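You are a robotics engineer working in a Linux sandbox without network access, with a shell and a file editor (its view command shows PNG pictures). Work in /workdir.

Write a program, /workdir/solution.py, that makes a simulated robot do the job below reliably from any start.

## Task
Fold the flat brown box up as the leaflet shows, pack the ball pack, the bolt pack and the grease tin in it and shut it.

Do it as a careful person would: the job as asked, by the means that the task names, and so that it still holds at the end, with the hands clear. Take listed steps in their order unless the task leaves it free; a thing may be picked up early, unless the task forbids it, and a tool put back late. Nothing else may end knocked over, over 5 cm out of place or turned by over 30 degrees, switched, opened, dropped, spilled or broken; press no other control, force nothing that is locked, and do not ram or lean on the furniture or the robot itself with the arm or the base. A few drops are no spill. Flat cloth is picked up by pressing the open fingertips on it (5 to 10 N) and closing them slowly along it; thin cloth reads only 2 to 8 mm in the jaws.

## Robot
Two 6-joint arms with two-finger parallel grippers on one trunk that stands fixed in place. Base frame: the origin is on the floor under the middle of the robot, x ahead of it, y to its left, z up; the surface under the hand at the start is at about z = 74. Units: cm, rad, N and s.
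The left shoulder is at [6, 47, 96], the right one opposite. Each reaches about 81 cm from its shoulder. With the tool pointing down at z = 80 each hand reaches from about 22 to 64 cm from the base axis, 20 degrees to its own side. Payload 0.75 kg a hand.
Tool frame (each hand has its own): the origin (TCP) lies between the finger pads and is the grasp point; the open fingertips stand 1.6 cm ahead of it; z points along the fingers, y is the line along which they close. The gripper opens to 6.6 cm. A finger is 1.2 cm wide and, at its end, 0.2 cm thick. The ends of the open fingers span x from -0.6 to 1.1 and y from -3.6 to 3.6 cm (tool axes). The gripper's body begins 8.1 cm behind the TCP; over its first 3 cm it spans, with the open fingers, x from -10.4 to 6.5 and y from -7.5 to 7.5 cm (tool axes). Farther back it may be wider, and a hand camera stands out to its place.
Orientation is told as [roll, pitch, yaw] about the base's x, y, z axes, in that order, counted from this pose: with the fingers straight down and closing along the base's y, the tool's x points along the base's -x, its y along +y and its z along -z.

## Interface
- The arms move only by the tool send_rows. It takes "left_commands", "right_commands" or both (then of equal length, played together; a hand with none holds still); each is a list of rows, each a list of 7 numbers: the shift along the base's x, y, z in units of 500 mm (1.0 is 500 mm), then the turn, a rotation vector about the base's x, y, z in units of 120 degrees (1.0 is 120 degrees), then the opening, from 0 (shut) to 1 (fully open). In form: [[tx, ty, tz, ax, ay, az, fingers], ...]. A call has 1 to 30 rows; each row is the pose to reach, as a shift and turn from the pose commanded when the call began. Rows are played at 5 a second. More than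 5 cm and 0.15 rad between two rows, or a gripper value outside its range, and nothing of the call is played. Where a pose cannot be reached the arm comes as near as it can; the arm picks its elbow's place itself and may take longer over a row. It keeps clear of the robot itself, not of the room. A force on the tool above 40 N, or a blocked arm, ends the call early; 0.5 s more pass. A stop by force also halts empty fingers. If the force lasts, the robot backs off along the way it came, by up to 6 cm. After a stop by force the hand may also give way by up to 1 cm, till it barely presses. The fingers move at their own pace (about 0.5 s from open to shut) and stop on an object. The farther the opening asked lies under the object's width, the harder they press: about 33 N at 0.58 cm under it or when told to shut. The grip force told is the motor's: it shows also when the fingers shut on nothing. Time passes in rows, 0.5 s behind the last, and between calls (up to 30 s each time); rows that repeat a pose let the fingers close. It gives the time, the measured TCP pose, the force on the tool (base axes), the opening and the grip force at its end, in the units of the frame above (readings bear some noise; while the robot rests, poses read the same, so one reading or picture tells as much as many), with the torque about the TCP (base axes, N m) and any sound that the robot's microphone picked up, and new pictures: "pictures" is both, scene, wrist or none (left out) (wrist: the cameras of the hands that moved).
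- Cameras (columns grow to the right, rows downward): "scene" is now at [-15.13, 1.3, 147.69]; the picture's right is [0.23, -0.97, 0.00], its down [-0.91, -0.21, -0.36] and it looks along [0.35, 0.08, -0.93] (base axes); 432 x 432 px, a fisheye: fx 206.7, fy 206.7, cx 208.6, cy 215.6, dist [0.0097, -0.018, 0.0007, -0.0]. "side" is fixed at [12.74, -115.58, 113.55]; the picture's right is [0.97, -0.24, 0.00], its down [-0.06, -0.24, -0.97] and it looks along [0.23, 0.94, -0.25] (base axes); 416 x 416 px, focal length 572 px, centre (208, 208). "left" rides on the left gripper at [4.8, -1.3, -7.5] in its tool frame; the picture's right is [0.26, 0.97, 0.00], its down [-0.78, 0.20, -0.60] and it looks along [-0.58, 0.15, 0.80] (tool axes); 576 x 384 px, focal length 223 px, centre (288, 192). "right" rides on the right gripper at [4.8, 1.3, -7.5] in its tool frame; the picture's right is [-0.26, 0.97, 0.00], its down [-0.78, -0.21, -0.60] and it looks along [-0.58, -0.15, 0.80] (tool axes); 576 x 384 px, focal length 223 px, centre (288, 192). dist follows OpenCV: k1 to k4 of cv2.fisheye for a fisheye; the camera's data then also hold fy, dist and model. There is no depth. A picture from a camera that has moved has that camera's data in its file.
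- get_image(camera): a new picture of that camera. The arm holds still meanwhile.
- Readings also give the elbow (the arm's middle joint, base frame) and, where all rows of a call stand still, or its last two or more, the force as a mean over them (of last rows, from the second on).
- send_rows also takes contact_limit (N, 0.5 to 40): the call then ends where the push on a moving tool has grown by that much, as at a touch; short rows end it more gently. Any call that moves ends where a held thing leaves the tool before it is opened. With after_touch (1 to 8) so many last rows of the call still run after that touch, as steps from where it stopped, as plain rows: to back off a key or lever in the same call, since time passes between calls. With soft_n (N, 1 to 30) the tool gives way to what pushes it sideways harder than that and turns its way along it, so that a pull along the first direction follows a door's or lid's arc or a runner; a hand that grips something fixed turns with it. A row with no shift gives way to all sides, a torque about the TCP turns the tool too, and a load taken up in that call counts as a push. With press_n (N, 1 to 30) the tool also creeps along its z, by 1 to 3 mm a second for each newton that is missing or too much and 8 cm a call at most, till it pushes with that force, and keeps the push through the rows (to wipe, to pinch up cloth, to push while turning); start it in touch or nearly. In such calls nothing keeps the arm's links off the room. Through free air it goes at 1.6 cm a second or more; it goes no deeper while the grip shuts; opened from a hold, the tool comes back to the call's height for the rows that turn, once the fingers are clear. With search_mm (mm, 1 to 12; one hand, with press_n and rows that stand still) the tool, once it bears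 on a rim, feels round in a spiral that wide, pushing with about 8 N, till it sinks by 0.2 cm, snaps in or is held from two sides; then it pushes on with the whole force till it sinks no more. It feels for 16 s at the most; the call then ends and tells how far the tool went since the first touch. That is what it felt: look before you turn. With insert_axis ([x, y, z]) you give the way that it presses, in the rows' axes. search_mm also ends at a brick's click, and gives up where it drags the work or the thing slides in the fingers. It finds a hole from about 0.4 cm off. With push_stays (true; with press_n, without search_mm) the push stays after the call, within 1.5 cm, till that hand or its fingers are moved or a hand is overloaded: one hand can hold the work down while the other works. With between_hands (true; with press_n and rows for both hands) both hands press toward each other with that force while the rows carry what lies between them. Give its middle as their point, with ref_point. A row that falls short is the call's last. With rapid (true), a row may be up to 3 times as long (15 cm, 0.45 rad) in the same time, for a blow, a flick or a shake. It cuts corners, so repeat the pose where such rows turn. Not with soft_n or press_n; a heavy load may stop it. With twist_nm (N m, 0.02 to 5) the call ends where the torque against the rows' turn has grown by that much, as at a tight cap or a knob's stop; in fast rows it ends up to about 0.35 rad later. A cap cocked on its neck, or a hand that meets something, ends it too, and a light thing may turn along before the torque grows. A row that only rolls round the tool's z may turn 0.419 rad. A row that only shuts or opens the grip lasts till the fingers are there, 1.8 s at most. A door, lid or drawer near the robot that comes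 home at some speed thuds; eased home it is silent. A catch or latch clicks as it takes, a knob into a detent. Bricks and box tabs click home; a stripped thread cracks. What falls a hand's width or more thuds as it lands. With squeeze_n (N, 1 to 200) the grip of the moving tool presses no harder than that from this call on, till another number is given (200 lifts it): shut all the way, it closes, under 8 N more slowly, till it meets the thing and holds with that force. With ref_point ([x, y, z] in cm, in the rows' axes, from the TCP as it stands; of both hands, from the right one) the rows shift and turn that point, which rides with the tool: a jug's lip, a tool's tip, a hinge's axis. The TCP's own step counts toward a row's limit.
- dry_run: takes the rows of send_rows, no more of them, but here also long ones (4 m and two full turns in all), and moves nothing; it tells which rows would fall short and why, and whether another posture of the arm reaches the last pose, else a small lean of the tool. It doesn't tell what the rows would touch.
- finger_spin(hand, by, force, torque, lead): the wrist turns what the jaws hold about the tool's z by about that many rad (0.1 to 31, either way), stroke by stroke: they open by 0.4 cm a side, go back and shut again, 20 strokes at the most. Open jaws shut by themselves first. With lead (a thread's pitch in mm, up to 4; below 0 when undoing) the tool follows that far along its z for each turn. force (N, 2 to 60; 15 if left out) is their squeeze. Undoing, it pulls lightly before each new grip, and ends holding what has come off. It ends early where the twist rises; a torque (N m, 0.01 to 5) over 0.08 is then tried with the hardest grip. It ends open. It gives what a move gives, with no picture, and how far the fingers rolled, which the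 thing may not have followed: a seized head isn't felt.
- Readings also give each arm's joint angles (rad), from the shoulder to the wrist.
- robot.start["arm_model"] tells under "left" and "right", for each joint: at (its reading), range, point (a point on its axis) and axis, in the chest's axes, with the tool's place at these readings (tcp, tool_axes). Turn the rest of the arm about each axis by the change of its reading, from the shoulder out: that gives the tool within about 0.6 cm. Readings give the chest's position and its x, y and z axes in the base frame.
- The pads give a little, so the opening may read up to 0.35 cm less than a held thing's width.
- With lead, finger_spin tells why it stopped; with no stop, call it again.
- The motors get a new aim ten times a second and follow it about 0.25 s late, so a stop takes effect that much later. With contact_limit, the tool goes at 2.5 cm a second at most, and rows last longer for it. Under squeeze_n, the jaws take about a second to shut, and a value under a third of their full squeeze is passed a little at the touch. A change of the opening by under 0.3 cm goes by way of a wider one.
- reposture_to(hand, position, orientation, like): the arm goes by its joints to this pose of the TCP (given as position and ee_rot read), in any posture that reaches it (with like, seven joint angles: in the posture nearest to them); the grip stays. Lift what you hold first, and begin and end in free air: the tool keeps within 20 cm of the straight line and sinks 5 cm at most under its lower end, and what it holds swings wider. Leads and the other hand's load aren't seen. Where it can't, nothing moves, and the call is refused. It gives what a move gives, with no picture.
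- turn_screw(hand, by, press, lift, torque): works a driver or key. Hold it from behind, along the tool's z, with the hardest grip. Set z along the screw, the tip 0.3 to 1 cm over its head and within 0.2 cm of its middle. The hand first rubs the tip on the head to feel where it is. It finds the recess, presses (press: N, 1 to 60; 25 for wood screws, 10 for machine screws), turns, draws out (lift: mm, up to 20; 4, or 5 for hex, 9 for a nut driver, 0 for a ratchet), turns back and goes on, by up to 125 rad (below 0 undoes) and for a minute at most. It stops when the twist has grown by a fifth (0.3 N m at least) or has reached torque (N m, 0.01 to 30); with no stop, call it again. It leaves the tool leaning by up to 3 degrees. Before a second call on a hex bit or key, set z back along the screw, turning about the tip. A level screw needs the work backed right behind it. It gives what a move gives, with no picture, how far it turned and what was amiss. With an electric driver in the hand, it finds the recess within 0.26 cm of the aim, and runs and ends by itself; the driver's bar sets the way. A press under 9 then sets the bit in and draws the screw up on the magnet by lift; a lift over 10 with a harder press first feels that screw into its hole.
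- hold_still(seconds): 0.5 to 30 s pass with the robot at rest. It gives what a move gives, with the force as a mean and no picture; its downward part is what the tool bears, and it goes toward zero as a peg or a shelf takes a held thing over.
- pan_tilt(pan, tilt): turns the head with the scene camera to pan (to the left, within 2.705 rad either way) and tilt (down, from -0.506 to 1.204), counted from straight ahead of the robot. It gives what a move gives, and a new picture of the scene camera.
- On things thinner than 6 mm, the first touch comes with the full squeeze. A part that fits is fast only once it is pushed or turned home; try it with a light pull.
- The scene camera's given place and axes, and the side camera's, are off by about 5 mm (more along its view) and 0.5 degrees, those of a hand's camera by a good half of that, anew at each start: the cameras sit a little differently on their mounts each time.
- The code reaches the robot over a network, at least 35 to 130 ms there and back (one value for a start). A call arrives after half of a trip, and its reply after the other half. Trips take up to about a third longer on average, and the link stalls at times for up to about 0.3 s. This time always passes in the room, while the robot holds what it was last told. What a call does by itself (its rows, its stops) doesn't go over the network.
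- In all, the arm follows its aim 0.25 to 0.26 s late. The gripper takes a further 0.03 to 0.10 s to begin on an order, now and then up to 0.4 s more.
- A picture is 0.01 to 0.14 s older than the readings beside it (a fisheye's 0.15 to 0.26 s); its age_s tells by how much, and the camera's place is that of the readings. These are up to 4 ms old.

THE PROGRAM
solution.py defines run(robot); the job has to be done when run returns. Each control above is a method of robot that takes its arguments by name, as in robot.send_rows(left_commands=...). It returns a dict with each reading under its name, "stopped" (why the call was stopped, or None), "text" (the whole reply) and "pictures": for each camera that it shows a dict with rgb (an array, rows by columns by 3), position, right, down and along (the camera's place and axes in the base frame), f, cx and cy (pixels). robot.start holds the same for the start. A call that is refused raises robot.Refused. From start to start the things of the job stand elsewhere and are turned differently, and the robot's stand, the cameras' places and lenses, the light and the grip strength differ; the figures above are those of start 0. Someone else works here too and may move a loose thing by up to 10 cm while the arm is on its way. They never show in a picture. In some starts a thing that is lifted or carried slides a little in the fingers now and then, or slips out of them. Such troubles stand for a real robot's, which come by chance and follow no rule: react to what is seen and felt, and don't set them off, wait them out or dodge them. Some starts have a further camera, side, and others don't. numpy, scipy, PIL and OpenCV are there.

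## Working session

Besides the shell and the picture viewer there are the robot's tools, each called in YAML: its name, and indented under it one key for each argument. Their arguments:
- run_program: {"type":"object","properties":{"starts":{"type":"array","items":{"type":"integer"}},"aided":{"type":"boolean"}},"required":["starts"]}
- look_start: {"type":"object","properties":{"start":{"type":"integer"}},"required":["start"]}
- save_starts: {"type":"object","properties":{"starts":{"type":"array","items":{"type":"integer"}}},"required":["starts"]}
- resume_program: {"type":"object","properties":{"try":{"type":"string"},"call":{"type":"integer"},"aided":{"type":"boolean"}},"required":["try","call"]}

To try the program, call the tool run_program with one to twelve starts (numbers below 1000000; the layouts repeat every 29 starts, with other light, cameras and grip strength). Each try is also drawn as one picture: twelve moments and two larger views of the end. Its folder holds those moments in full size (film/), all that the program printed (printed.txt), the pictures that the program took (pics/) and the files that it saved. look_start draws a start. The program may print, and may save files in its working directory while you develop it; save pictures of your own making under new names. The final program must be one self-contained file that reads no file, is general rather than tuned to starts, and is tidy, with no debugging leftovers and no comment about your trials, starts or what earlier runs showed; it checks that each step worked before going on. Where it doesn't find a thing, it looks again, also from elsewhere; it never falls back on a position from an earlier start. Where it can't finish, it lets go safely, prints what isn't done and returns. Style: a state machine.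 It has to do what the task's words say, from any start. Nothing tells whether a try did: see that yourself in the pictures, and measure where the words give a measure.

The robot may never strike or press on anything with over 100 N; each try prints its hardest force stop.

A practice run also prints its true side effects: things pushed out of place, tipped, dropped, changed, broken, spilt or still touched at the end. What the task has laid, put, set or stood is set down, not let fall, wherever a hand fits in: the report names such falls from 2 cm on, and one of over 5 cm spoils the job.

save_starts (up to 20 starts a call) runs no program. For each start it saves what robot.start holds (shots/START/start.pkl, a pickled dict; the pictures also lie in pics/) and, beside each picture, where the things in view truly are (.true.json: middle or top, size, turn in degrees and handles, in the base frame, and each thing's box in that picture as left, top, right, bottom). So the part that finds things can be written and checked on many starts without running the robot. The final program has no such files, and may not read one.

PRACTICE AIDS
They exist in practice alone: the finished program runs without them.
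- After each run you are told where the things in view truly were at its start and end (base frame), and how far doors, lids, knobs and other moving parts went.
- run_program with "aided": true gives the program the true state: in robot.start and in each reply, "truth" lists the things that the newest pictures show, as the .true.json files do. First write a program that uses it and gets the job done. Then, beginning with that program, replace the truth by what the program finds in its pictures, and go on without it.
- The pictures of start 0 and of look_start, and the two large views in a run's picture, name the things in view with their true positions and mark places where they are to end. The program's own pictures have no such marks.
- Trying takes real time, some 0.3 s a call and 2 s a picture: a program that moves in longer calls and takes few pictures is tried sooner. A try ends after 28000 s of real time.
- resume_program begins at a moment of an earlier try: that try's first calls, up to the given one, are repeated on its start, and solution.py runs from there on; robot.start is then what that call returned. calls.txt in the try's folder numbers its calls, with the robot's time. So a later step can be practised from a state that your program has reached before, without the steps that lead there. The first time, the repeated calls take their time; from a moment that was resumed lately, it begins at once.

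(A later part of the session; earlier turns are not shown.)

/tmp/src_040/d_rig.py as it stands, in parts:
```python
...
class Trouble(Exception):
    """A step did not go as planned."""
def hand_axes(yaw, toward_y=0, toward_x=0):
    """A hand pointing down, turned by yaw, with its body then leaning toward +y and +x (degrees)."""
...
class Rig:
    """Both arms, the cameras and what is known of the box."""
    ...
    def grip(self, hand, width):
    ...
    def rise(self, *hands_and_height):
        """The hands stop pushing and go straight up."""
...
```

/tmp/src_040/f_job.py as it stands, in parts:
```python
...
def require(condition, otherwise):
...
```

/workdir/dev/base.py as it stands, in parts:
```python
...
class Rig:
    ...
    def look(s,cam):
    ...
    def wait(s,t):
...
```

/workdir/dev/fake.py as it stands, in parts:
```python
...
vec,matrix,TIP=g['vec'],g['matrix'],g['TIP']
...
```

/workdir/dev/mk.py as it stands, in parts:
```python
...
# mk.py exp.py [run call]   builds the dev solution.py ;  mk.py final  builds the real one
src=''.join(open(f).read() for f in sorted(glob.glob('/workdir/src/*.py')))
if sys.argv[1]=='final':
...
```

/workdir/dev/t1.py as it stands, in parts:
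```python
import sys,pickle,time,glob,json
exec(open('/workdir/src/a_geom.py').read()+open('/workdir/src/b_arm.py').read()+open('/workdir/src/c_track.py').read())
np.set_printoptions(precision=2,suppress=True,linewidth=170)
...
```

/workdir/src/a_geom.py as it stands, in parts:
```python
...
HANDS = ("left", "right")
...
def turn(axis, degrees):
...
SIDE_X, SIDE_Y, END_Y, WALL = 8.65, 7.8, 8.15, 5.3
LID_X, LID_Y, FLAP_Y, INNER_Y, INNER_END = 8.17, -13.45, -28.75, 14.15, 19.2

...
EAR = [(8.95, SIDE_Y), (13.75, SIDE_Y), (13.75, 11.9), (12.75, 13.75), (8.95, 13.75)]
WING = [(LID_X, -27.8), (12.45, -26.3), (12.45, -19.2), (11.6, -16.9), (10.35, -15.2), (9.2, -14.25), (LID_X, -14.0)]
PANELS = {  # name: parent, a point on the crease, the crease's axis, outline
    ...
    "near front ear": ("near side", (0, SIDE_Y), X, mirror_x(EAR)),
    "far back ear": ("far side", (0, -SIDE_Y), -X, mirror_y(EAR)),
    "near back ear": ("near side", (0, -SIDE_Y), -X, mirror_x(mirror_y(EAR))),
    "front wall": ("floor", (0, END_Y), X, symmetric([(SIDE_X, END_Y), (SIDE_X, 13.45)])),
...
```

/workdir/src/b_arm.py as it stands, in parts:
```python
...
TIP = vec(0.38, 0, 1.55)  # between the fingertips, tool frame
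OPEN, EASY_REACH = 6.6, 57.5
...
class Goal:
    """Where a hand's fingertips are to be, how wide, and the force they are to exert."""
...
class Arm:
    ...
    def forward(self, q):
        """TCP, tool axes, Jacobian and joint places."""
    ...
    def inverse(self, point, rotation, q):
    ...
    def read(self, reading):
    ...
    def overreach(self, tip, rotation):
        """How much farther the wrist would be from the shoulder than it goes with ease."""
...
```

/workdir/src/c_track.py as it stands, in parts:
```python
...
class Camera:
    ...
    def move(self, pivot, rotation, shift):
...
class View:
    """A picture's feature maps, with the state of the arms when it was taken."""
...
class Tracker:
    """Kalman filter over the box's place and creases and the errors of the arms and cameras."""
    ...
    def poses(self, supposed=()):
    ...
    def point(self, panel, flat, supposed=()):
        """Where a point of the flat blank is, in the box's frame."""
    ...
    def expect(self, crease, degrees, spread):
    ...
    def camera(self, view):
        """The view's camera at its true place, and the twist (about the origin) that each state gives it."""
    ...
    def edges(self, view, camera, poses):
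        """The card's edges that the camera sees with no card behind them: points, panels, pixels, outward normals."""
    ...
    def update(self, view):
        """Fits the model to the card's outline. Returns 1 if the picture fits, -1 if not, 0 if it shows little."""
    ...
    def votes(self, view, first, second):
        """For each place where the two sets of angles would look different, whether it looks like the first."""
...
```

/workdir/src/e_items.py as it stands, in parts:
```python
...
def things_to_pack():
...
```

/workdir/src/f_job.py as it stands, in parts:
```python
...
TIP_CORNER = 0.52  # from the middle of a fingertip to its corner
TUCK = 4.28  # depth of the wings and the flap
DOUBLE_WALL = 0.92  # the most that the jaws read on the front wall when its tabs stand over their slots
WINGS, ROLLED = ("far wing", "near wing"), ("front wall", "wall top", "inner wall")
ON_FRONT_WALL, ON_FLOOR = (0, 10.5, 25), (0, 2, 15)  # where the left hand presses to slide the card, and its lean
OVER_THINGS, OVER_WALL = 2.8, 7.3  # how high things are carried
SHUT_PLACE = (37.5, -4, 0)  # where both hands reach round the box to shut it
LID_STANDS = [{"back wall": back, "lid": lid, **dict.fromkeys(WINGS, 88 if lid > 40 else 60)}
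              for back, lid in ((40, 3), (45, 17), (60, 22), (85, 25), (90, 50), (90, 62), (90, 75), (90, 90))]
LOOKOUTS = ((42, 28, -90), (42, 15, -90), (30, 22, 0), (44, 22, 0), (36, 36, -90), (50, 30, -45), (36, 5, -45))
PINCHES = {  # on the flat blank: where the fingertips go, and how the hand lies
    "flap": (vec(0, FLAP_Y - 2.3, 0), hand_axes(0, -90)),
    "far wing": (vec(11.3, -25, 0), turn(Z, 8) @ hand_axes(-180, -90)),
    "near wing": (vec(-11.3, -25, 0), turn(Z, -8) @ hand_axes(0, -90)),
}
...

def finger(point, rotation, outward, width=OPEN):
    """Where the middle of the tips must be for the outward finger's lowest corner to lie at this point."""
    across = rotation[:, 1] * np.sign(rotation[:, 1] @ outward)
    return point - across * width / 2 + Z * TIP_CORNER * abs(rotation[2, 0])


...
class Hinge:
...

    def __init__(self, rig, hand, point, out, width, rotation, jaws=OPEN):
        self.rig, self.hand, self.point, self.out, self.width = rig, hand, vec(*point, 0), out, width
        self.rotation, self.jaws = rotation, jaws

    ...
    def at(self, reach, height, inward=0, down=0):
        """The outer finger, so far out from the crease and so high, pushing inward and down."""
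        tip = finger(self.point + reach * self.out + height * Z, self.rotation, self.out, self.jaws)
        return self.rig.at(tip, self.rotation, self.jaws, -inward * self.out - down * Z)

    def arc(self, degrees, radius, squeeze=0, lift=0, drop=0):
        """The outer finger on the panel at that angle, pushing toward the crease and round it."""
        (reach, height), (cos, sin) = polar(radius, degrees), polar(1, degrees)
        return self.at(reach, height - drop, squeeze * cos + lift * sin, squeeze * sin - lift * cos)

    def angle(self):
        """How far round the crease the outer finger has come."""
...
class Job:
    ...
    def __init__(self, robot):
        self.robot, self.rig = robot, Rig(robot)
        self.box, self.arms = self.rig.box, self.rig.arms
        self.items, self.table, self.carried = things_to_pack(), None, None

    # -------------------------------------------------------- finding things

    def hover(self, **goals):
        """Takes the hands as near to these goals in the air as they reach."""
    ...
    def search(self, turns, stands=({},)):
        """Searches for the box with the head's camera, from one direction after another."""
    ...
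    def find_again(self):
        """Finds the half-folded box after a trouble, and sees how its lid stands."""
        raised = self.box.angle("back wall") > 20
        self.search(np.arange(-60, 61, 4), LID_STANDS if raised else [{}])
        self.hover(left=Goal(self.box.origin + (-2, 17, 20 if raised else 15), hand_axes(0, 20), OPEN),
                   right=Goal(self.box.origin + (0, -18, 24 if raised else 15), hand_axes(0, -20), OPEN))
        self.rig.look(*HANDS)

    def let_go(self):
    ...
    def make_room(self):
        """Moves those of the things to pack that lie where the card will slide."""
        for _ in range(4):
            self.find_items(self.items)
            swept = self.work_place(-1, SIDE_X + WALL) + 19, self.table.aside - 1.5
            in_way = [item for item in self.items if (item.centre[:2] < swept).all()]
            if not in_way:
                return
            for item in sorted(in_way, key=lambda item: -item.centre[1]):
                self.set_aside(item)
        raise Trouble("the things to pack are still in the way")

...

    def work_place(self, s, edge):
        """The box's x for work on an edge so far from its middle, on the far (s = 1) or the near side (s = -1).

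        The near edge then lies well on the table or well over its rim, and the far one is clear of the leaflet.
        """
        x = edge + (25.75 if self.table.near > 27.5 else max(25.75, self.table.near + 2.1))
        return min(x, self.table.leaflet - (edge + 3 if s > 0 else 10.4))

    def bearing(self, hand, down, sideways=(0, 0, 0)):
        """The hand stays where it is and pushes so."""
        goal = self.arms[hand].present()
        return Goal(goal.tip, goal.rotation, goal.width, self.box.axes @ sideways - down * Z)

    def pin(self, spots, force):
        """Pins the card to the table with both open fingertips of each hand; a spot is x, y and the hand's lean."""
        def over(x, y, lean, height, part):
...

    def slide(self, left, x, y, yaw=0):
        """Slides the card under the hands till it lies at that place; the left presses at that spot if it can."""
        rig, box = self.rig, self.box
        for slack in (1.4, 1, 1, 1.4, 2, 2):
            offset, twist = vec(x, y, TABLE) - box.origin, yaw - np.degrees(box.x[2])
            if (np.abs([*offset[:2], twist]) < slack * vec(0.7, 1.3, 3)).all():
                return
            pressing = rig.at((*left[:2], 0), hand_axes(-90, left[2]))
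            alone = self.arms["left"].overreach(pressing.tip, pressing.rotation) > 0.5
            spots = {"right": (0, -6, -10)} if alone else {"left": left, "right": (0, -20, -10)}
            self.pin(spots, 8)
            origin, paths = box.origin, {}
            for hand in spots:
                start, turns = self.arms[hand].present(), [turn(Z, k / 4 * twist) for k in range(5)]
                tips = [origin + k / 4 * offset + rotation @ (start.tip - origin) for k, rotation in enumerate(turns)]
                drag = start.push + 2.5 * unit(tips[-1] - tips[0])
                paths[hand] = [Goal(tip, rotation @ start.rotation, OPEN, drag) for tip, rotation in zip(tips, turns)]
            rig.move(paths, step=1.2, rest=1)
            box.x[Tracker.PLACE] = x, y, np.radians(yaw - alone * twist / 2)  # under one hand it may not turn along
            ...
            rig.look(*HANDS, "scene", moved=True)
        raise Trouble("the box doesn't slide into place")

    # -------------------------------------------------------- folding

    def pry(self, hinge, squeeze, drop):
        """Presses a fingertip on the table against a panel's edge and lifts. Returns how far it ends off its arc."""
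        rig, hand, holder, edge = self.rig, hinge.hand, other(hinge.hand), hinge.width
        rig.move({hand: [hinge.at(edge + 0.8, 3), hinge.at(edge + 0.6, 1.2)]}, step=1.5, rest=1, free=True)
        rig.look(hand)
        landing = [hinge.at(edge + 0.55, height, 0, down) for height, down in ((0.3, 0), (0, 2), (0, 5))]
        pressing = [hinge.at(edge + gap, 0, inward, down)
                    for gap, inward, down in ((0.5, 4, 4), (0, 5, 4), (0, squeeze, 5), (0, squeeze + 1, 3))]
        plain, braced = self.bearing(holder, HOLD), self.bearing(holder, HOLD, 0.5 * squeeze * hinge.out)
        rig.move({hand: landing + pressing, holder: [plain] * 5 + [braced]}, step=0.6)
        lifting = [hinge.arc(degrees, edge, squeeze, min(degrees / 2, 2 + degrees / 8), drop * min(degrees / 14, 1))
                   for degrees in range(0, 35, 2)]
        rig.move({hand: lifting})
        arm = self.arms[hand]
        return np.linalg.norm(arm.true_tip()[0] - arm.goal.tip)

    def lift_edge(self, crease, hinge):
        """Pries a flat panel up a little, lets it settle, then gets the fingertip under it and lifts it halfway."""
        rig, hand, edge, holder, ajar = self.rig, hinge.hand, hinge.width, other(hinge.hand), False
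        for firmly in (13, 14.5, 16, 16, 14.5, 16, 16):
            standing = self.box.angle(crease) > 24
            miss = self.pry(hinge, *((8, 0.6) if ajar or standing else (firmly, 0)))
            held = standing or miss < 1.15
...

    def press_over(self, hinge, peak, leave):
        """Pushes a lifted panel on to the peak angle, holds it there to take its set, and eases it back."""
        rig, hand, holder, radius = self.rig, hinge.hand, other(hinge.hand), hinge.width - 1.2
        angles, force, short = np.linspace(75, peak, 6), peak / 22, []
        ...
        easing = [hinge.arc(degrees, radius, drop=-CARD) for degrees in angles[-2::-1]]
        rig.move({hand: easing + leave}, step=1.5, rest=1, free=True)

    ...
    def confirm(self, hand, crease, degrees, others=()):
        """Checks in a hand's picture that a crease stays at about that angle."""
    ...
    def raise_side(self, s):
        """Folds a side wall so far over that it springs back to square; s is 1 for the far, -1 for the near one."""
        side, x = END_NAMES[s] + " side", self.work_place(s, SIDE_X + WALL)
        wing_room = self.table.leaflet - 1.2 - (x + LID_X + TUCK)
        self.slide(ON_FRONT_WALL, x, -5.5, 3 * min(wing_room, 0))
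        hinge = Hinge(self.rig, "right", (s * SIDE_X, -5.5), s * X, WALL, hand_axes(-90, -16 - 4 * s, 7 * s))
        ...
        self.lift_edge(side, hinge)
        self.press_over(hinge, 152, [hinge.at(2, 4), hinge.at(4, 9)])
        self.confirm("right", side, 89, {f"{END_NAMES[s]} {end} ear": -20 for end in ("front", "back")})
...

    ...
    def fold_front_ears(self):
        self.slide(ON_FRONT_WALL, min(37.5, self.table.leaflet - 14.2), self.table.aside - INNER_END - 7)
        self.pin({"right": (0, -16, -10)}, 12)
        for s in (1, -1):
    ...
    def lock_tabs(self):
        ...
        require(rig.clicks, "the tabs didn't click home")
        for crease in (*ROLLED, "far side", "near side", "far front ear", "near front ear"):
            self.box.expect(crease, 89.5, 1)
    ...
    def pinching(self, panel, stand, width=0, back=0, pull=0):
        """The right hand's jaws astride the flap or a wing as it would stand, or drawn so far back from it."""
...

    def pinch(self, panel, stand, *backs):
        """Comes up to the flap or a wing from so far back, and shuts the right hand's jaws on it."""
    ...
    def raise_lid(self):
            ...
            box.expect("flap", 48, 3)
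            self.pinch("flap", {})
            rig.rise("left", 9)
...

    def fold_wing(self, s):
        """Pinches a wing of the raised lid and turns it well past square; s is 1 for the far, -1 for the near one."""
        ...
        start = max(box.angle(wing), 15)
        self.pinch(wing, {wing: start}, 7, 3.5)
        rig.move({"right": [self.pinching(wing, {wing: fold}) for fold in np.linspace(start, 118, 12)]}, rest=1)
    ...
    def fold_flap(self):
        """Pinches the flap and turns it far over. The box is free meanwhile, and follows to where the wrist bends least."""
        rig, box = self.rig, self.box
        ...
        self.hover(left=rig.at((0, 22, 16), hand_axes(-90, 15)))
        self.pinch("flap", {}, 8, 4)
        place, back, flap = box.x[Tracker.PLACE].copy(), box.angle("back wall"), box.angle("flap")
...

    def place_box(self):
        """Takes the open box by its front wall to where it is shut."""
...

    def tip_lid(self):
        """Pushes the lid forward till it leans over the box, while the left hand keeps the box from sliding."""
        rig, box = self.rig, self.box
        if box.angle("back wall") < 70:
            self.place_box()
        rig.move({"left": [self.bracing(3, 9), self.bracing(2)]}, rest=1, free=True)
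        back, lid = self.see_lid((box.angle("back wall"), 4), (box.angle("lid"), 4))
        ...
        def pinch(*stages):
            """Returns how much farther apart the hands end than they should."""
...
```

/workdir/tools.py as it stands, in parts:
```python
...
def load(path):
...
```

```bash
cd /workdir && sed -n 1,84p runs/071_start58/log.txt | cut -c1-230; for d in runs/067_*; do echo $d $(awk '/^== fold the flap/,/^== raise the lid/' $d/log.txt | grep " pry " | awk '{print $NF}'); done
```

```text
== raise the lid 213 t=397
213 SLIDE [37.5 6.0]
214 t=399 |l [-0.06 2.15 1.57] d[-0.06 0.15 -0.34] e0.8 F[-0 -1 2] w6.57 |r [0.05 -20.05 1.88] d[0.05 -0.05 0.01] e0.3 F[-0 2 1] w6.58
      est[37.9 0.0] 0.7 T[38.2 -0.1 74.2] 1 FS=90/90 NS=90/90 FFE=89/90 NFE=90/90 FBE=86/85 NBE=84/85 FW=90/90 WT=90/89 IW=90/91
216 see left 1 est[37.9 0.2] 1.0 T[38.2 -0.1 74.2] 1 FS=90/90 NS=90/90 FFE=89/90 NFE=90/90 FBE=86/85 NBE=85/85 FW=90/90 WT=90/89 IW=90/91
216 see right 1 est[37.9 0.1] 1.1 T[38.2 -0.1 74.2] 1 FS=90/90 NS=90/90 FFE=89/90 NFE=90/90 FBE=86/85 NBE=85/85 FW=89/90 WT=90/89 IW=90/91
217 t=401 |l [0.03 2.07 0.32] d[0.03 0.07 -0.09] e0.5 F[-2 1 10] w6.56 |r [-0.03 -20.04 0.34] d[-0.03 -0.04 -0.03] e0.2 F[-1 1 6] w6.58
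      est[37.9 0.1] 1.1 T[38.3 -0.3 74.1] 1 FS=90/90 NS=90/90 FFE=89/90 NFE=90/90 FBE=86/85 NBE=85/85 FW=89/90 WT=90/89 IW=90/91
218 t=403 |l [-0.27 8.15 0.36] d[-0.05 0.16 -0.06] e0.7 F[3 -7 8] w6.57 |r [-0.45 -14.35 0.34] d[0.05 -0.35 -0.03] e0.4 F[-1 -6 9] w6.58
      est[37.9 0.1] 1.1 T[38.0 4.7 74.1] 1 FS=90/90 NS=90/90 FFE=89/90 NFE=90/90 FBE=86/85 NBE=85/85 FW=89/90 WT=90/89 IW=90/91
219 t=405 |l [-0.00 2.24 8.16] d[-0.04 0.16 -0.26] e0.2 F[-0 -1 -3] w6.57 |r [0.16 -19.87 8.34] d[-0.03 0.05 -0.03] e0.3 F[-0 -1 -3] w6.58
      est[37.5 6.0] 0.0 T[38.0 4.8 74.2] 1 FS=90/90 NS=90/90 FFE=89/90 NFE=90/90 FBE=86/85 NBE=85/85 FW=89/90 WT=90/89 IW=90/91
222 see left 1 est[37.6 4.9] 0.9 T[38.0 4.8 74.2] 1 FS=91/90 NS=90/90 FFE=89/90 NFE=90/90 FBE=86/85 NBE=85/85 FW=89/90 WT=90/89 IW=90/91
222 see right 1 est[37.6 4.8] 0.8 T[38.0 4.8 74.2] 1 FS=91/90 NS=90/90 FFE=89/90 NFE=90/90 FBE=86/85 NBE=85/85 FW=89/90 WT=90/89 IW=90/91
222 see scene 1 est[37.7 4.7] 0.8 T[38.0 4.8 74.2] 1 FS=91/90 NS=90/90 FFE=89/90 NFE=90/90 FBE=86/85 NBE=85/85 FW=89/90 WT=90/89 IW=90/91
222 SLID est[37.7 4.7] 0.8 T[38.0 4.8 74.2] 1 FS=91/90 NS=90/90 FFE=89/90 NFE=90/90 FBE=86/85 NBE=85/85 FW=89/90 WT=90/89 IW=90/91
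223 t=409 |l [-0.06 3.45 8.32] d[0.05 0.09 -0.09] e0.1 F[0 -1 -3] w6.57 |r [3.33 -34.92 9.96] d[-0.17 -0.05 -0.01] e0.6 F[-0 0 -4] w6.58
      est[37.7 4.7] 0.8 T[38.0 4.8 74.2] 1 FS=91/90 NS=90/90 FFE=89/90 NFE=90/90 FBE=86/85 NBE=85/85 FW=89/90 WT=90/89 IW=90/91
224 t=412 |l [-0.77 -19.85 1.79] d[0.03 0.15 -0.31] e0.6 F[-5 7 3] w6.57 |r [3.38 -34.89 10.06] d[-0.12 -0.02 0.09] e0.4 F[-0 0 -3] w6.58
      est[37.7 4.7] 0.8 T[38.0 4.8 74.2] 1 FS=91/90 NS=90/90 FFE=89/90 NFE=90/90 FBE=86/85 NBE=85/85 FW=89/90 WT=90/89 IW=90/91
225 see left 1 est[37.7 4.8] 0.7 T[38.0 4.8 74.2] 1 FS=91/90 NS=90/90 FFE=89/90 NFE=90/90 FBE=86/85 NBE=85/85 FW=89/90 WT=90/89 IW=90/91
226 t=414 |l [-0.73 -20.00 0.49] d[0.07 -0.00 -0.11] e0.8 F[2 -5 23] w6.57 |r [3.45 -34.96 10.10] d[-0.08 -0.01 0.13] e0.4 F[-0 1 -3] w6.58
      est[37.7 4.8] 0.7 T[38.0 4.8 74.2] 1 FS=91/90 NS=90/90 FFE=89/90 NFE=90/90 FBE=86/85 NBE=85/85 FW=89/90 WT=90/89 IW=90/91
227 t=416 |l [-0.73 -20.00 0.49] d[0.07 -0.00 -0.11] e0.8 F[2 -4 22] w6.57 |r [3.39 -30.60 2.31] d[-0.11 -0.13 0.14] e0.3 F[-3 -1 2] w6.58
      est[37.7 4.8] 0.7 T[38.0 4.8 74.2] 1 FS=91/90 NS=90/90 FFE=89/90 NFE=90/90 FBE=86/85 NBE=85/85 FW=89/90 WT=90/89 IW=90/91
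228 see right 1 est[37.7 4.6] 0.5 T[38.0 4.8 74.2] 1 FS=91/90 NS=90/90 FFE=89/90 NFE=90/90 FBE=86/85 NBE=85/85 FW=89/90 WT=90/89 IW=90/91
229 t=418 |l [-0.70 -19.80 0.48] d[0.05 0.06 -0.12] e0.6 F[4 2 21] w6.53 |r [3.65 -29.64 1.04] d[0.15 0.23 0.07] e1.5 F[-6 -16 7] w6.59
      est[37.7 4.6] 0.5 T[37.8 4.9 74.1] 2 FS=91/90 NS=90/90 FFE=89/90 NFE=90/90 FBE=86/85 NBE=85/85 FW=89/90 WT=90/89 IW=90/91
230 t=422 |l [-0.64 -19.71 0.47] d[0.12 0.15 -0.13] e0.6 F[3 3 21] w6.54 |r [2.38 -25.61 3.63] d[-1.12 3.53 0.27] e2.9 F[0 -1 -3] w6.58
      est[37.7 4.6] 0.5 T[37.5 5.0 74.2] 2 FS=91/90 NS=90/90 FFE=89/90 NFE=90/90 FBE=86/85 NBE=85/85 FW=89/90 WT=90/89 IW=90/91 flap=-0/5
230 pry 13 0 -> 3.71
231 t=424 |l [-0.64 -19.70 0.49] d[0.12 0.16 -0.12] e0.8 F[-5 6 22] w6.54 |r [3.55 -30.59 4.32] d[0.05 0.09 -0.14] e0.2 F[4 2 -3] w6.58
      est[37.7 4.6] 0.5 T[37.5 5.0 74.2] 2 FS=91/90 NS=90/90 FFE=89/90 NFE=90/90 FBE=86/85 NBE=85/85 FW=89/90 WT=90/89 IW=90/91 flap=-0/5
232 t=425 |l [-0.64 -19.70 0.49] d[0.12 0.16 -0.12] e0.9 F[-4 7 22] w6.54 |r [3.47 -31.26 9.63] d[-0.03 0.11 -0.33] e0.3 F[-0 -1 -4] w6.58
      est[37.7 4.6] 0.5 T[37.5 5.0 74.2] 2 FS=91/90 NS=90/90 FFE=89/90 NFE=90/90 FBE=86/85 NBE=85/85 FW=89/90 WT=90/89 IW=90/91 flap=-0/5
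233 favours {'flap': 19.200000000000003} {'flap': 4.800000000000001} -> 0.5
233 favours {'flap': 33.599999999999994} {'flap': 4.800000000000001} -> 0.17
233 favours {'flap': 48} {'flap': 4.800000000000001} -> 0.12
233 see right 1 est[37.6 4.8] 1.5 T[37.5 5.0 74.2] 2 FS=91/90 NS=90/90 FFE=89/90 NFE=90/90 FBE=86/85 NBE=85/85 FW=89/90 WT=90/89 IW=90/91 flap=4/5
234 t=427 |l [-0.85 -19.90 0.48] d[0.11 0.14 -0.12] e0.9 F[-2 5 23] w6.54 |r [3.51 -30.54 2.29] d[0.01 -0.06 0.12] e0.6 F[-4 -2 2] w6.58
      est[37.6 4.8] 1.5 T[37.5 5.0 74.2] 2 FS=91/90 NS=90/90 FFE=89/90 NFE=90/90 FBE=86/85 NBE=85/85 FW=89/90 WT=90/89 IW=90/91 flap=4/5
235 see right 1 est[37.5 4.9] 1.7 T[37.5 5.0 74.2] 2 FS=91/90 NS=90/90 FFE=89/90 NFE=90/90 FBE=86/85 NBE=85/85 FW=89/90 WT=90/89 IW=90/91 flap=4/5
236 t=430 |l [-0.80 -19.95 0.47] d[0.14 0.16 -0.13] e0.8 F[-1 13 24] w6.56 |r [3.56 -29.63 1.02] d[0.06 0.24 0.06] e1.5 F[-5 -19 7] w6.60
      est[37.5 4.9] 1.7 T[37.5 5.0 74.2] 3 FS=91/90 NS=90/90 FFE=89/90 NFE=90/90 FBE=86/85 NBE=85/85 FW=89/90 WT=90/89 IW=90/91 flap=4/5
237 t=434 |l [-0.71 -19.90 0.47] d[0.22 0.21 -0.14] e0.9 F[-1 12 23] w6.57 |r [2.80 -26.35 3.60] d[-0.70 2.80 0.24] e2.3 F[1 -3 -5] w6.59
      est[37.5 4.9] 1.7 T[37.1 5.2 74.2] 4 FS=91/90 NS=90/90 FFE=89/90 NFE=90/90 FBE=86/85 NBE=85/85 FW=89/90 WT=90/89 IW=90/91 flap=4/68
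237 pry 14.5 0 -> 2.89
238 t=435 |l [-0.71 -19.90 0.48] d[0.23 0.21 -0.12] e0.9 F[-3 5 24] w6.57 |r [3.54 -30.67 4.48] d[0.04 0.01 0.01] e0.5 F[4 2 -3] w6.58
      est[37.5 4.9] 1.7 T[37.1 5.2 74.2] 4 FS=91/90 NS=90/90 FFE=89/90 NFE=90/90 FBE=86/85 NBE=85/85 FW=89/90 WT=90/89 IW=90/91 flap=4/32
239 t=436 |l [-0.71 -19.90 0.48] d[0.23 0.21 -0.12] e0.9 F[-2 5 26] w6.57 |r [3.52 -31.43 9.96] d[0.02 -0.05 -0.01] e0.4 F[-1 0 -4] w6.58
      est[37.5 4.9] 1.7 T[37.1 5.2 74.2] 4 FS=91/90 NS=90/90 FFE=89/90 NFE=90/90 FBE=86/85 NBE=85/85 FW=89/90 WT=90/89 IW=90/91 flap=4/32
240 favours {'flap': 19.200000000000003} {'flap': 4.800000000000001} -> 0.5
240 favours {'flap': 33.599999999999994} {'flap': 4.800000000000001} -> 0.88
240 favours {'flap': 48} {'flap': 33.599999999999994} -> 0.14
240 see right 1 est[37.3 5.1] 2.9 T[37.1 5.2 74.2] 4 FS=91/90 NS=90/90 FFE=89/90 NFE=90/90 FBE=86/85 NBE=85/85 FW=89/90 WT=90/89 IW=90/91 flap=32/32
241 t=439 |l [-0.95 -20.09 0.47] d[0.24 0.21 -0.13] e0.9 F[-2 5 25] w6.57 |r [3.60 -30.50 2.21] d[0.10 -0.03 0.05] e0.4 F[-1 -1 2] w6.58
      est[37.3 5.1] 2.9 T[37.1 5.2 74.2] 4 FS=91/90 NS=90/90 FFE=89/90 NFE=90/90 FBE=86/85 NBE=85/85 FW=89/90 WT=90/89 IW=90/91 flap=32/32
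242 see right 1 est[37.1 5.2] 3.1 T[37.1 5.2 74.2] 4 FS=91/90 NS=90/90 FFE=89/90 NFE=90/90 FBE=86/85 NBE=85/85 FW=89/90 WT=90/89 IW=90/91 flap=32/32
243 t=441 |l [-0.87 -20.15 0.47] d[0.24 0.20 -0.14] e0.9 F[3 2 24] w6.57 |r [2.90 -28.13 1.06] d[-0.60 1.75 0.10] e1.1 F[-3 -3 3] w6.59
      est[37.1 5.2] 3.1 T[37.1 5.2 74.2] 4 FS=91/90 NS=90/90 FFE=89/90 NFE=90/90 FBE=86/85 NBE=85/85 FW=89/90 WT=90/89 IW=90/91 flap=32/35
244 t=446 |l [-0.88 -20.15 0.47] d[0.24 0.19 -0.13] e0.7 F[2 2 23] w6.57 |r [2.97 -26.89 3.03] d[-0.53 2.25 0.27] e1.6 F[1 -2 -6] w6.59
      est[37.1 5.2] 3.1 T[37.1 5.2 74.2] 4 FS=91/90 NS=90/90 FFE=89/90 NFE=90/90 FBE=86/85 NBE=85/85 FW=89/90 WT=90/89 IW=90/91 flap=32/61
244 pry 8 0.6 -> 2.33
245 t=447 |l [-0.87 -20.15 0.48] d[0.24 0.19 -0.12] e0.8 F[-5 10 24] w6.57 |r [2.95 -27.07 3.62] d[-0.55 0.80 -0.27] e1.0 F[-1 -2 -6] w6.59
      est[37.1 5.2] 3.1 T[37.1 5.2 74.2] 4 FS=91/90 NS=90/90 FFE=89/90 NFE=90/90 FBE=86/85 NBE=85/85 FW=89/90 WT=90/89 IW=90/91 flap=32/63
246 t=448 |l [-0.87 -20.15 0.47] d[0.25 0.19 -0.13] e0.8 F[-5 10 25] w6.57 |r [0.02 -30.32 1.96] d[0.02 -0.04 0.10] e0.2 F[1 1 2] w3.94
      est[37.1 5.2] 3.1 T[37.1 5.2 74.2] 4 FS=91/90 NS=90/90 FFE=89/90 NFE=90/90 FBE=86/85 NBE=85/85 FW=89/90 WT=90/89 IW=90/91 flap=48/34
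247 t=450 |l [-0.87 -20.16 0.47] d[0.24 0.18 -0.13] e0.8 F[-4 8 25] w6.57 |r [-0.06 -30.36 1.92] d[-0.06 -0.07 0.06] e0.5 F[1 1 4] w0.19
      est[37.1 5.2] 3.1 T[37.1 5.2 74.2] 4 FS=91/90 NS=90/90 FFE=89/90 NFE=90/90 FBE=86/85 NBE=85/85 FW=89/90 WT=90/89 IW=90/91 flap=48/46
248 t=452 |l [-0.85 -20.70 9.72] d[0.27 -0.36 0.12] e0.2 F[-0 1 -3] w6.59 |r [-0.08 -30.34 1.95] d[-0.08 -0.05 0.09] e0.6 F[0 -0 6] w0.19
      est[37.1 5.2] 3.1 T[37.1 5.2 74.2] 4 FS=91/90 NS=90/90 FFE=89/90 NFE=90/90 FBE=86/85 NBE=85/85 FW=89/90 WT=90/89 IW=90/91 flap=48/46
249 t=455 |l [-0.11 2.41 2.01] d[-0.11 0.41 0.09] e0.4 F[-0 1 2] w6.59 |r [-0.08 -30.34 1.95] d[-0.08 -0.05 0.09] e0.6 F[0 0 4] w0.19
      est[37.1 5.2] 3.1 T[37.1 5.2 74.2] 4 FS=91/90 NS=90/90 FFE=89/90 NFE=90/90 FBE=86/85 NBE=85/85 FW=89/90 WT=90/89 IW=90/91 flap=48/46
250 see left 1 est[37.1 5.3] 3.3 T[37.1 5.2 74.2] 4 FS=91/90 NS=90/90 FFE=89/90 NFE=90/90 FBE=86/85 NBE=86/85 FW=89/90 WT=90/89 IW=90/91 flap=49/46
251 t=456 |l [0.05 2.04 0.32] d[0.05 0.04 -0.09] e0.5 F[-1 2 16] w6.54 |r [-0.10 -30.43 1.96] d[-0.08 -0.02 0.10] e0.6 F[1 1 2] w0.19
      est[37.1 5.3] 3.3 T[37.1 5.2 74.1] 4 FS=91/90 NS=90/90 FFE=89/90 NFE=90/90 FBE=86/85 NBE=86/85 FW=89/90 WT=90/89 IW=90/91 flap=49/47
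253 t=467 |l [0.12 1.84 0.33] d[0.12 -0.16 -0.09] e0.5 F[-0 0 16] w6.54 |r [-0.09 -7.89 23.07] d[-0.09 0.25 0.16] e0.5 F[-8 -9 -7] w0.19
      est[37.1 5.3] 3.3 T[37.3 5.0 74.2] 5 FS=91/90 NS=90/90 FFE=89/90 NFE=90/90 FBE=86/90 NBE=86/87 FW=89/90 WT=90/89 IW=90/91 BW=0/88 lid=-0/7 flap=49/-22
255 t=477 |l [0.12 1.85 0.32] d[0.12 -0.15 -0.10] e0.5 F[0 0 15] w6.54 |r [0.31 -25.25 15.82] d[0.31 -0.25 0.19] e0.5 F[-0 -2 5] w0.18
      est[37.1 5.3] 3.3 T[37.3 5.0 74.1] 5 FS=91/90 NS=90/90 FFE=89/90 NFE=90/90 FBE=86/87 NBE=86/86 FW=89/90 WT=90/89 IW=90/91 BW=0/89 flap=49/6
256 t=479 |l [0.12 1.84 0.32] d[0.12 -0.16 -0.09] e0.4 F[1 0 16] w6.54 |r [0.33 -25.32 15.75] d[0.33 -0.33 0.12] e0.6 F[-1 -1 -1] w2.97
      est[37.1 5.3] 3.3 T[37.3 5.0 74.1] 5 FS=91/90 NS=90/90 FFE=89/90 NFE=90/90 FBE=86/86 NBE=86/86 FW=89/90 WT=90/89 IW=90/91 BW=0/89 flap=49/4
257 t=483 |l [0.11 1.85 0.32] d[0.11 -0.15 -0.09] e0.4 F[1 1 16] w6.54 |r [-0.08 -22.08 25.81] d[-0.08 -0.08 -0.19] e0.7 F[-5 -3 -3] w6.61
      est[37.1 5.3] 3.3 T[37.2 5.0 74.1] 5 FS=91/90 NS=90/90 FFE=89/90 NFE=90/90 FBE=86/86 NBE=86/86 FW=89/90 WT=90/89 IW=90/91 BW=0/39 flap=49/4
runs/067_start58 0.83 1.86
runs/067_start59 0.83 2.01
runs/067_start60 4.25 3.77 3.09 2.62
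runs/067_start65 3.71 3.86 3.85 3.93 4.03 4.5 3.2 2.39
runs/067_start67 1.55 2.36
runs/067_start69 1.22 2.05
runs/067_start70 0.48 1.05
runs/067_start78 0.87 2.19
runs/067_start79 0.98 2.03
runs/067_start80 4.19 3.04 2.52
runs/067_start82 0.98 2.04
runs/067_start85 0.99 2.08
```

```bash
cd /workdir
cat > dev/look.py <<'E'
import pickle,numpy as np,glob,sys
g={}; exec(''.join(open(f).read() for f in sorted(glob.glob('/workdir/src/*.py'))),g); globals().update(g)
S=pickle.load(open('/workdir/shots/2/start.pkl','rb'))
class R: start=S
rig=Rig(R()); box=rig.box; box.x[:3]=37.5,5.5,0
for c in ("far side","near side","far front ear","near front ear","far back ear","near back ear","front wall","wall top","inner wall"): box.expect(c,89,1)
def put(hand,goal):
    a=rig.arms[hand]; a.q=a.inverse(goal.tip-goal.rotation@TIP,goal.rotation,a.q); a.q=a.inverse(goal.tip-goal.rotation@TIP,goal.rotation,a.q); a.width=goal.width
    return a.overreach(goal.tip,goal.rotation)
def view():
    p,Rm=rig.arms['right'].forward(rig.arms['right'].q)[:2]
    pic=dict(rgb=np.zeros((384,576,3),np.uint8),position=p+Rm@(4.8,1.3,-7.5),right=Rm@(-.26,.97,0),down=Rm@(-.78,-.21,-.6),along=Rm@(-.58,-.15,.8),f=223,cx=288,cy=192)
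    return View('right',pic,rig.arms)
put('left',rig.at((0,2,0.3),hand_axes(-90,15)))
def trial(name,final,others,outs):
    print(name)
    for tip,lean in outs:
        o=put('right',rig.at(tip,hand_axes(-90,lean))); v=view()
        for c,d in {**others,**final}.items(): box.expect(c,d,1)
        st=[{c:p*d for c,d in final.items()} for p in (0.1,.4,.7,1)]
        print(' ',tip,lean,'over %.1f'%o,[len(box.votes(v,st[k+1],st[k])) for k in range(3)],len(box.edges(v,box.camera(v)[0],box.poses())[0]))
trial('BW',{'back wall':39,'lid':2},{'flap':0,'far wing':0,'near wing':0},[((0,-22,26),-25),((0,-14,24),-8),((0,-28,24),-40),((0,-32,22),-50),((-11,-20,24),-15),((11,-20,24),-15),((0,-26,24),-25)])
trial('near wing',{'near wing':68},{},[((0,-22,26),-25),((-11,-14,24),-8),((-11,-20,24),-15),((-11,-22,22),-25),((-11,-18,22),-15),((-14,-20,22),-20)])
trial('far wing',{'far wing':68},{},[((0,-22,26),-25),((11,-14,24),-8),((11,-20,24),-15),((11,-22,22),-25),((11,-18,22),-15),((14,-20,22),-20)])
put('left',rig.at((0,22,16),hand_axes(-90,15)))
trial('flap',{'flap':83},{},[((0,-22,26),-25),((0,-14,24),-8),((0,-18,22),-15),((0,-20,24),-15),((0,-16,22),0),((-11,-20,24),-15),((0,-18,22),0),((0,-20,22),5)])
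E
python3 dev/look.py
```

```text
BW
  (0, -22, 26) -25 over 0.0 [66, 47, 145] 194
  (0, -14, 24) -8 over 0.0 [108, 76, 58] 157
  (0, -28, 24) -40 over 0.0 [70, 140, 277] 201
  (0, -32, 22) -50 over 0.0 [130, 249, 613] 219
  (-11, -20, 24) -15 over 0.0 [44, 57, 104] 122
  (11, -20, 24) -15 over 0.0 [65, 57, 125] 180
  (0, -26, 24) -25 over 0.0 [56, 104, 228] 157
near wing
  (0, -22, 26) -25 over 0.0 [8, 3, 2] 191
  (-11, -14, 24) -8 over 0.0 [0, 13, 46] 136
  (-11, -20, 24) -15 over 0.0 [2, 17, 49] 118
  (-11, -22, 22) -25 over 0.0 [8, 19, 55] 116
  (-11, -18, 22) -15 over 0.0 [1, 15, 48] 125
  (-14, -20, 22) -20 over 0.0 [4, 31, 64] 66
far wing
  (0, -22, 26) -25 over 0.0 [6, 5, 17] 187
  (11, -14, 24) -8 over 2.4 [1, 16, 52] 148
  (11, -20, 24) -15 over 0.0 [3, 17, 69] 173
  (11, -22, 22) -25 over 0.0 [7, 23, 73] 147
  (11, -18, 22) -15 over 0.0 [1, 17, 67] 177
  (14, -20, 22) -20 over 0.0 [15, 34, 106] 170
flap
  (0, -22, 26) -25 over 0.0 [55, 113, 0] 209
  (0, -14, 24) -8 over 0.0 [21, 40, 123] 110
  (0, -18, 22) -15 over 0.0 [19, 55, 113] 197
  (0, -20, 24) -15 over 0.0 [36, 93, 110] 183
  (0, -16, 22) 0 over 0.0 [0, 38, 113] 131
  (-11, -20, 24) -15 over 0.0 [1, 3, 3] 127
  (0, -18, 22) 0 over 0.0 [19, 55, 108] 69
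  (0, -20, 22) 5 over 0.0 [17, 51, 100] 81
```

```bash
cd /workdir && cp -r src keep/src_071 && python3 - <<'E'
import re
p='src/f_job.py'; s=open(p).read()
def rep(a,b,n=1):
    global s
    assert s.count(a)==n,(a,s.count(a)); s=s.replace(a,b)
def cut(a,b,new=''):
    global s
    i=s.index(a); j=s.index(b,i); s=s[:i]+new+s[j:]

rep('''TUCK = 4.28  # depth of the wings and the flap
''','''TUCK = 4.28  # depth of the wings
''')
rep('''ON_FRONT_WALL, ON_FLOOR = (0, 10.5, 25), (0, 2, 15)  # where the left hand presses to slide the card, and its lean
''','''ON_FRONT_WALL, ON_FLOOR = (0, 10.5, 25), (0, 2, 15)  # where the left hand presses on the card, and its lean
''')
rep('''SHUT_PLACE = (37.5, -4, 0)  # where both hands reach round the box to shut it
LID_STANDS = [{"back wall": back, "lid": lid, **dict.fromkeys(WINGS, 88 if lid > 40 else 60)}
              for back, lid in ((40, 3), (45, 17), (60, 22), (85, 25), (90, 50), (90, 62), (90, 75), (90, 90))]
''','''SHUT_PLACE = (37.5, -4, 0)  # where both hands reach round the box to shut it
LID_RISING = [{"back wall": back, "lid": 2} for back in (2, 14, 26, 38)]
LID_FALLING = [{"back wall": back, "lid": lid, **dict.fromkeys(WINGS, 88 if lid > 40 else 60)}
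               for back, lid in ((40, 3), (45, 17), (60, 22), (85, 25), (90, 50), (90, 62), (90, 75), (90, 90))]
''')
rep('''def finger(point, rotation, outward, width=OPEN):
    """Where the middle of the tips must be for the outward finger's lowest corner to lie at this point."""
    across = rotation[:, 1] * np.sign(rotation[:, 1] @ outward)
    return point - across * width / 2 + Z * TIP_CORNER * abs(rotation[2, 0])
''','''def finger(point, rotation, outward):
    """Where the middle of the open tips must be for the outward finger's lowest corner to lie at this point."""
    across = rotation[:, 1] * np.sign(rotation[:, 1] @ outward)
    return point - across * OPEN / 2 + Z * TIP_CORNER * abs(rotation[2, 0])
''')
cut('    def __init__(self, rig, hand, point, out, width, rotation, jaws=OPEN):','    def arc(self, degrees','''    def __init__(self, rig, hand, point, out, width, rotation):
        self.rig, self.hand, self.rotation = rig, hand, rotation
        self.point, self.out, self.width = vec(*point, 0), out, width

    def at(self, reach, height, inward=0, down=0):
        """The outer finger, so far out from the crease and so high, pushing inward and down."""
        tip = finger(self.point + reach * self.out + height * Z, self.rotation, self.out)
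        return self.rig.at(tip, self.rotation, OPEN, -inward * self.out - down * Z)

''')
rep('self.rotation, self.out, self.jaws)\n        return np.degrees','self.rotation, self.out)\n        return np.degrees')
rep('''        self.items, self.table, self.carried = things_to_pack(), None, None
''','''        self.items, self.table, self.carried = things_to_pack(), None, None
        self.lid_stands = [{}]  # how the lid may have come to stand after a trouble
''')
cut('        raised = self.box.angle("back wall") > 20\n','        self.rig.look(*HANDS)\n','''        self.search(np.arange(-60, 61, 4), self.lid_stands)
        raised = self.box.angle("back wall") > 10
        self.hover(left=Goal(self.box.origin + (-2, 17, 20 if raised else 15), hand_axes(0, 20), OPEN),
                   right=Goal(self.box.origin + (0, -18, 24 if raised else 15), hand_axes(0, -20), OPEN))
''')
rep('self.work_place(-1, SIDE_X + WALL) + 19','self.work_place(-1) + 19')
cut('    def work_place(self, s, edge):','    def bearing(','''    def work_place(self, s):
        """The box's x for work on the far (s = 1) or the near side wall (s = -1).

        The near edge then lies well on the table or well over its rim, and the far one is clear of the leaflet.
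        """
        edge = SIDE_X + WALL
        x = edge + (25.75 if self.table.near > 27.5 else max(25.75, self.table.near + 2.1))
        return min(x, self.table.leaflet - (edge + 3 if s > 0 else 10.4))

''')
rep('''    def slide(self, left, x, y, yaw=0):
        """Slides the card under the hands till it lies at that place; the left presses at that spot if it can."""
''','''    def slide(self, x, y, yaw=0):
        """Slides the card under both hands, or the right alone if the left can't reach, till it lies at that place."""
''')
rep('pressing = rig.at((*left[:2], 0), hand_axes(-90, left[2]))','pressing = rig.at((*ON_FRONT_WALL[:2], 0), hand_axes(-90, ON_FRONT_WALL[2]))')
rep('{"left": left, "right": (0, -20, -10)}','{"left": ON_FRONT_WALL, "right": (0, -20, -10)}')
rep('''        raise Trouble("the box doesn't slide into place")
''','''        raise Trouble("the box doesn't slide into place")

    def take_box(self, x, y, yaw=0):
        """Pinches the front wall and takes the box to that place. Returns the hand's goal for any tilt of the box."""
        rig, arm = self.rig, self.arms["left"]

        def astride(tilt=0, height=3.3, width=0):
            foot, rotation = vec(0, END_Y, 0), turn(X, -tilt)
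            return rig.at(foot + rotation @ (0, -0.35, height), rotation @ hand_axes(0, 3, -lean), width)

        for lean in (0, 12, 24, 36):
            if arm.overreach(astride().tip, astride().rotation) < 0.5:
                break
        rig.move({"left": [astride(0, height, 4) for height in (12, 7.5)]}, rest=1, free=True)
        rig.look("left")
        rig.move({"left": [astride(width=4)]}, step=1.2, rest=1)
        rig.grip("left", 0)
        require(arm.width > 0.5, "the front wall wasn't caught")
        self.box.x[Tracker.PLACE] = x, y, yaw
        rig.move({"left": [astride()]}, step=1.5, rest=1)
        return astride

    def leave_box(self):
        self.rig.grip("left", 4)
        self.rig.rise("left", 5.2)
''')
rep('''    def press_over(self, hinge, peak, leave):
        """Pushes a lifted panel on to the peak angle, holds it there to take its set, and eases it back."""
''','''    def press_over(self, hinge, peak):
        """Pushes a lifted panel on to the peak angle, holds it there to take its set, and eases it back."""
''')
rep('rig.move({hand: easing + leave}, step=1.5','rig.move({hand: easing + [hinge.at(2, 4), hinge.at(4, 9)]}, step=1.5')
rep('self.press_over(hinge, 152, [hinge.at(2, 4), hinge.at(4, 9)])','self.press_over(hinge, 152)')
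rep('self.work_place(s, SIDE_X + WALL)','self.work_place(s)')
rep('self.slide(ON_FRONT_WALL, x, -5.5','self.slide(x, -5.5')
rep('self.slide(ON_FRONT_WALL, min(37.5','self.slide(min(37.5')
cut('    def pinch(self, panel, stand, *backs):','    def fold_wing(self, s):','''    def pinch(self, panel, stand):
        """Comes up to the flap or a wing, and shuts the right hand's jaws on it."""
        self.rig.move({"right": [self.pinching(panel, stand, 5, back) for back in (8, 4)]}, rest=1, free=True)
        self.rig.move({"right": [self.pinching(panel, stand, 4.5)]}, step=1.2, rest=1)
        self.rig.grip("right", 0)
        require(self.arms["right"].width > 0.1, f"the {panel} wasn't caught")

    def unpinch(self, panel, stand):
        """Lets go of the flap or a wing, and takes the right hand to where it looks down on it."""
        above = self.rig.at((PINCHES[panel][0][0], -20, 23), hand_axes(-90, -17))
        self.rig.grip("right", 3)
        self.rig.move({"right": [self.pinching(panel, stand, 3, 6), above]}, rest=1, free=True)

    def raise_lid(self):
        """Tilts the box till the flap can be pinched, and draws lid and back wall up taut against the ears."""
        rig, box = self.rig, self.box
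        self.lid_stands = LID_RISING
        holding = self.take_box(min(37.5, self.table.leaflet - 14.2), 6)
        start, bent = box.angle("back wall"), box.angle("lid")
        lacking = max(15 - start - 0.8 * bent, 0)
        rig.move({"left": [holding(0.8 * lacking)]}, rest=3)
        self.pinch("flap", {"back wall": start + lacking, "flap": max(lacking, box.angle("flap"))})

        def lifting(back, pull):
            stand = {"back wall": back, "lid": bent * (1 - pull / 7), "flap": max(48 - back, -20)}
            return self.pinching("flap", stand, pull=pull)

        rig.move({"left": [holding()], "right": [lifting(start, 0)]}, step=1, rest=1)
        self.leave_box()
        self.pin({"left": ON_FLOOR}, 16)
        rising = [lifting(back, min(2 * k, 7)) for k, back in enumerate(np.linspace(start, 92, 24))]
        rig.move({"right": rising}, step=1.2, rest=1)
        rig.wait(6)
        require(self.arms["right"].width > 0.1, "the flap slipped")
        bent = 0
        rig.move({"right": [lifting(back, (back - 42) / 8) for back in range(82, 41, -8)]}, step=2)
        self.unpinch("flap", {"back wall": 42, "lid": 0, "flap": 6})
        box.expect("flap", 0, 8)
        self.confirm("right", "back wall", 39, {"lid": 2})

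''')
rep('self.pinch(wing, {wing: start}, 7, 3.5)','self.pinch(wing, {wing: start})')
rep('self.pinch("flap", {}, 8, 4)','self.pinch("flap", {})')
rep('''"""Pinches the flap and turns it far over. The box is free meanwhile, and follows to where the wrist bends least."""''','''"""Pinches the flap and turns it far over. The box is free meanwhile, and follows to where the wrist can."""''')
cut('    def place_box(self):','    def tip_lid(self):')
rep('''        if box.angle("back wall") < 70:
            self.place_box()
''','''        self.lid_stands = LID_FALLING
        if box.angle("back wall") < 70:
            self.take_box(*SHUT_PLACE)
            self.leave_box()
''')
open(p,'w').write(s)
E
grep -n "LID_STANDS\|TUCK\|place_box" src/*.py; python3 dev/mk.py dev/full.py && for n in 2 24 20; do python3 dev/fake.py $n | tr ';' '\n' | grep -A6 "raise the lid" | cut -c1-250; done
```

```text
src/f_job.py:4:TUCK = 4.28  # depth of the wings
src/f_job.py:386:        wing_room = self.table.leaflet - 1.2 - (x + LID_X + TUCK)
 == raise the lid 195 t=380
 == fold the near wing 217 t=435
  right box flap=0.7
== fold the far wing 226 t=461
  right box flap=0.7
== fold the flap 235 t=487
  right box flap=0.1 right box lid=0.1
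 == raise the lid 195 t=381
 == fold the near wing 217 t=436
  right box flap=0.7
== fold the far wing 226 t=462
  right box flap=0.7
== fold the flap 235 t=488
  right box flap=0.0 right box lid=0.1
 == raise the lid 194 t=383
 == fold the near wing 216 t=438
  right box flap=0.7
== fold the far wing 225 t=464
  right box flap=0.7
== fold the flap 234 t=491
  right box flap=0.1 right box lid=0.1
```

```bash
cd /workdir && python3 - <<'E'
p='src/f_job.py'; s=open(p).read()
s=s.replace('TUCK = 4.28  # depth of the wings\n','').replace('(x + LID_X + TUCK)','(x + WING_X)')
open(p,'w').write(s)
p='src/a_geom.py'; s=open(p).read()
s=s.replace('LID_X, LID_Y, FLAP_Y, INNER_Y, INNER_END = 8.17, -13.45, -28.75, 14.15, 19.2','LID_X, WING_X, LID_Y, FLAP_Y, INNER_Y, INNER_END = 8.17, 12.45, -13.45, -28.75, 14.15, 19.2')
s=s.replace('(12.45, -26.3), (12.45, -19.2)','(WING_X, -26.3), (WING_X, -19.2)')
open(p,'w').write(s)
E
awk 'length>120{print FILENAME": "FNR}' src/*.py; python3 dev/mk.py dev/e33.py 067_start58 213
```

```text
resume runs/067_start58 213
```

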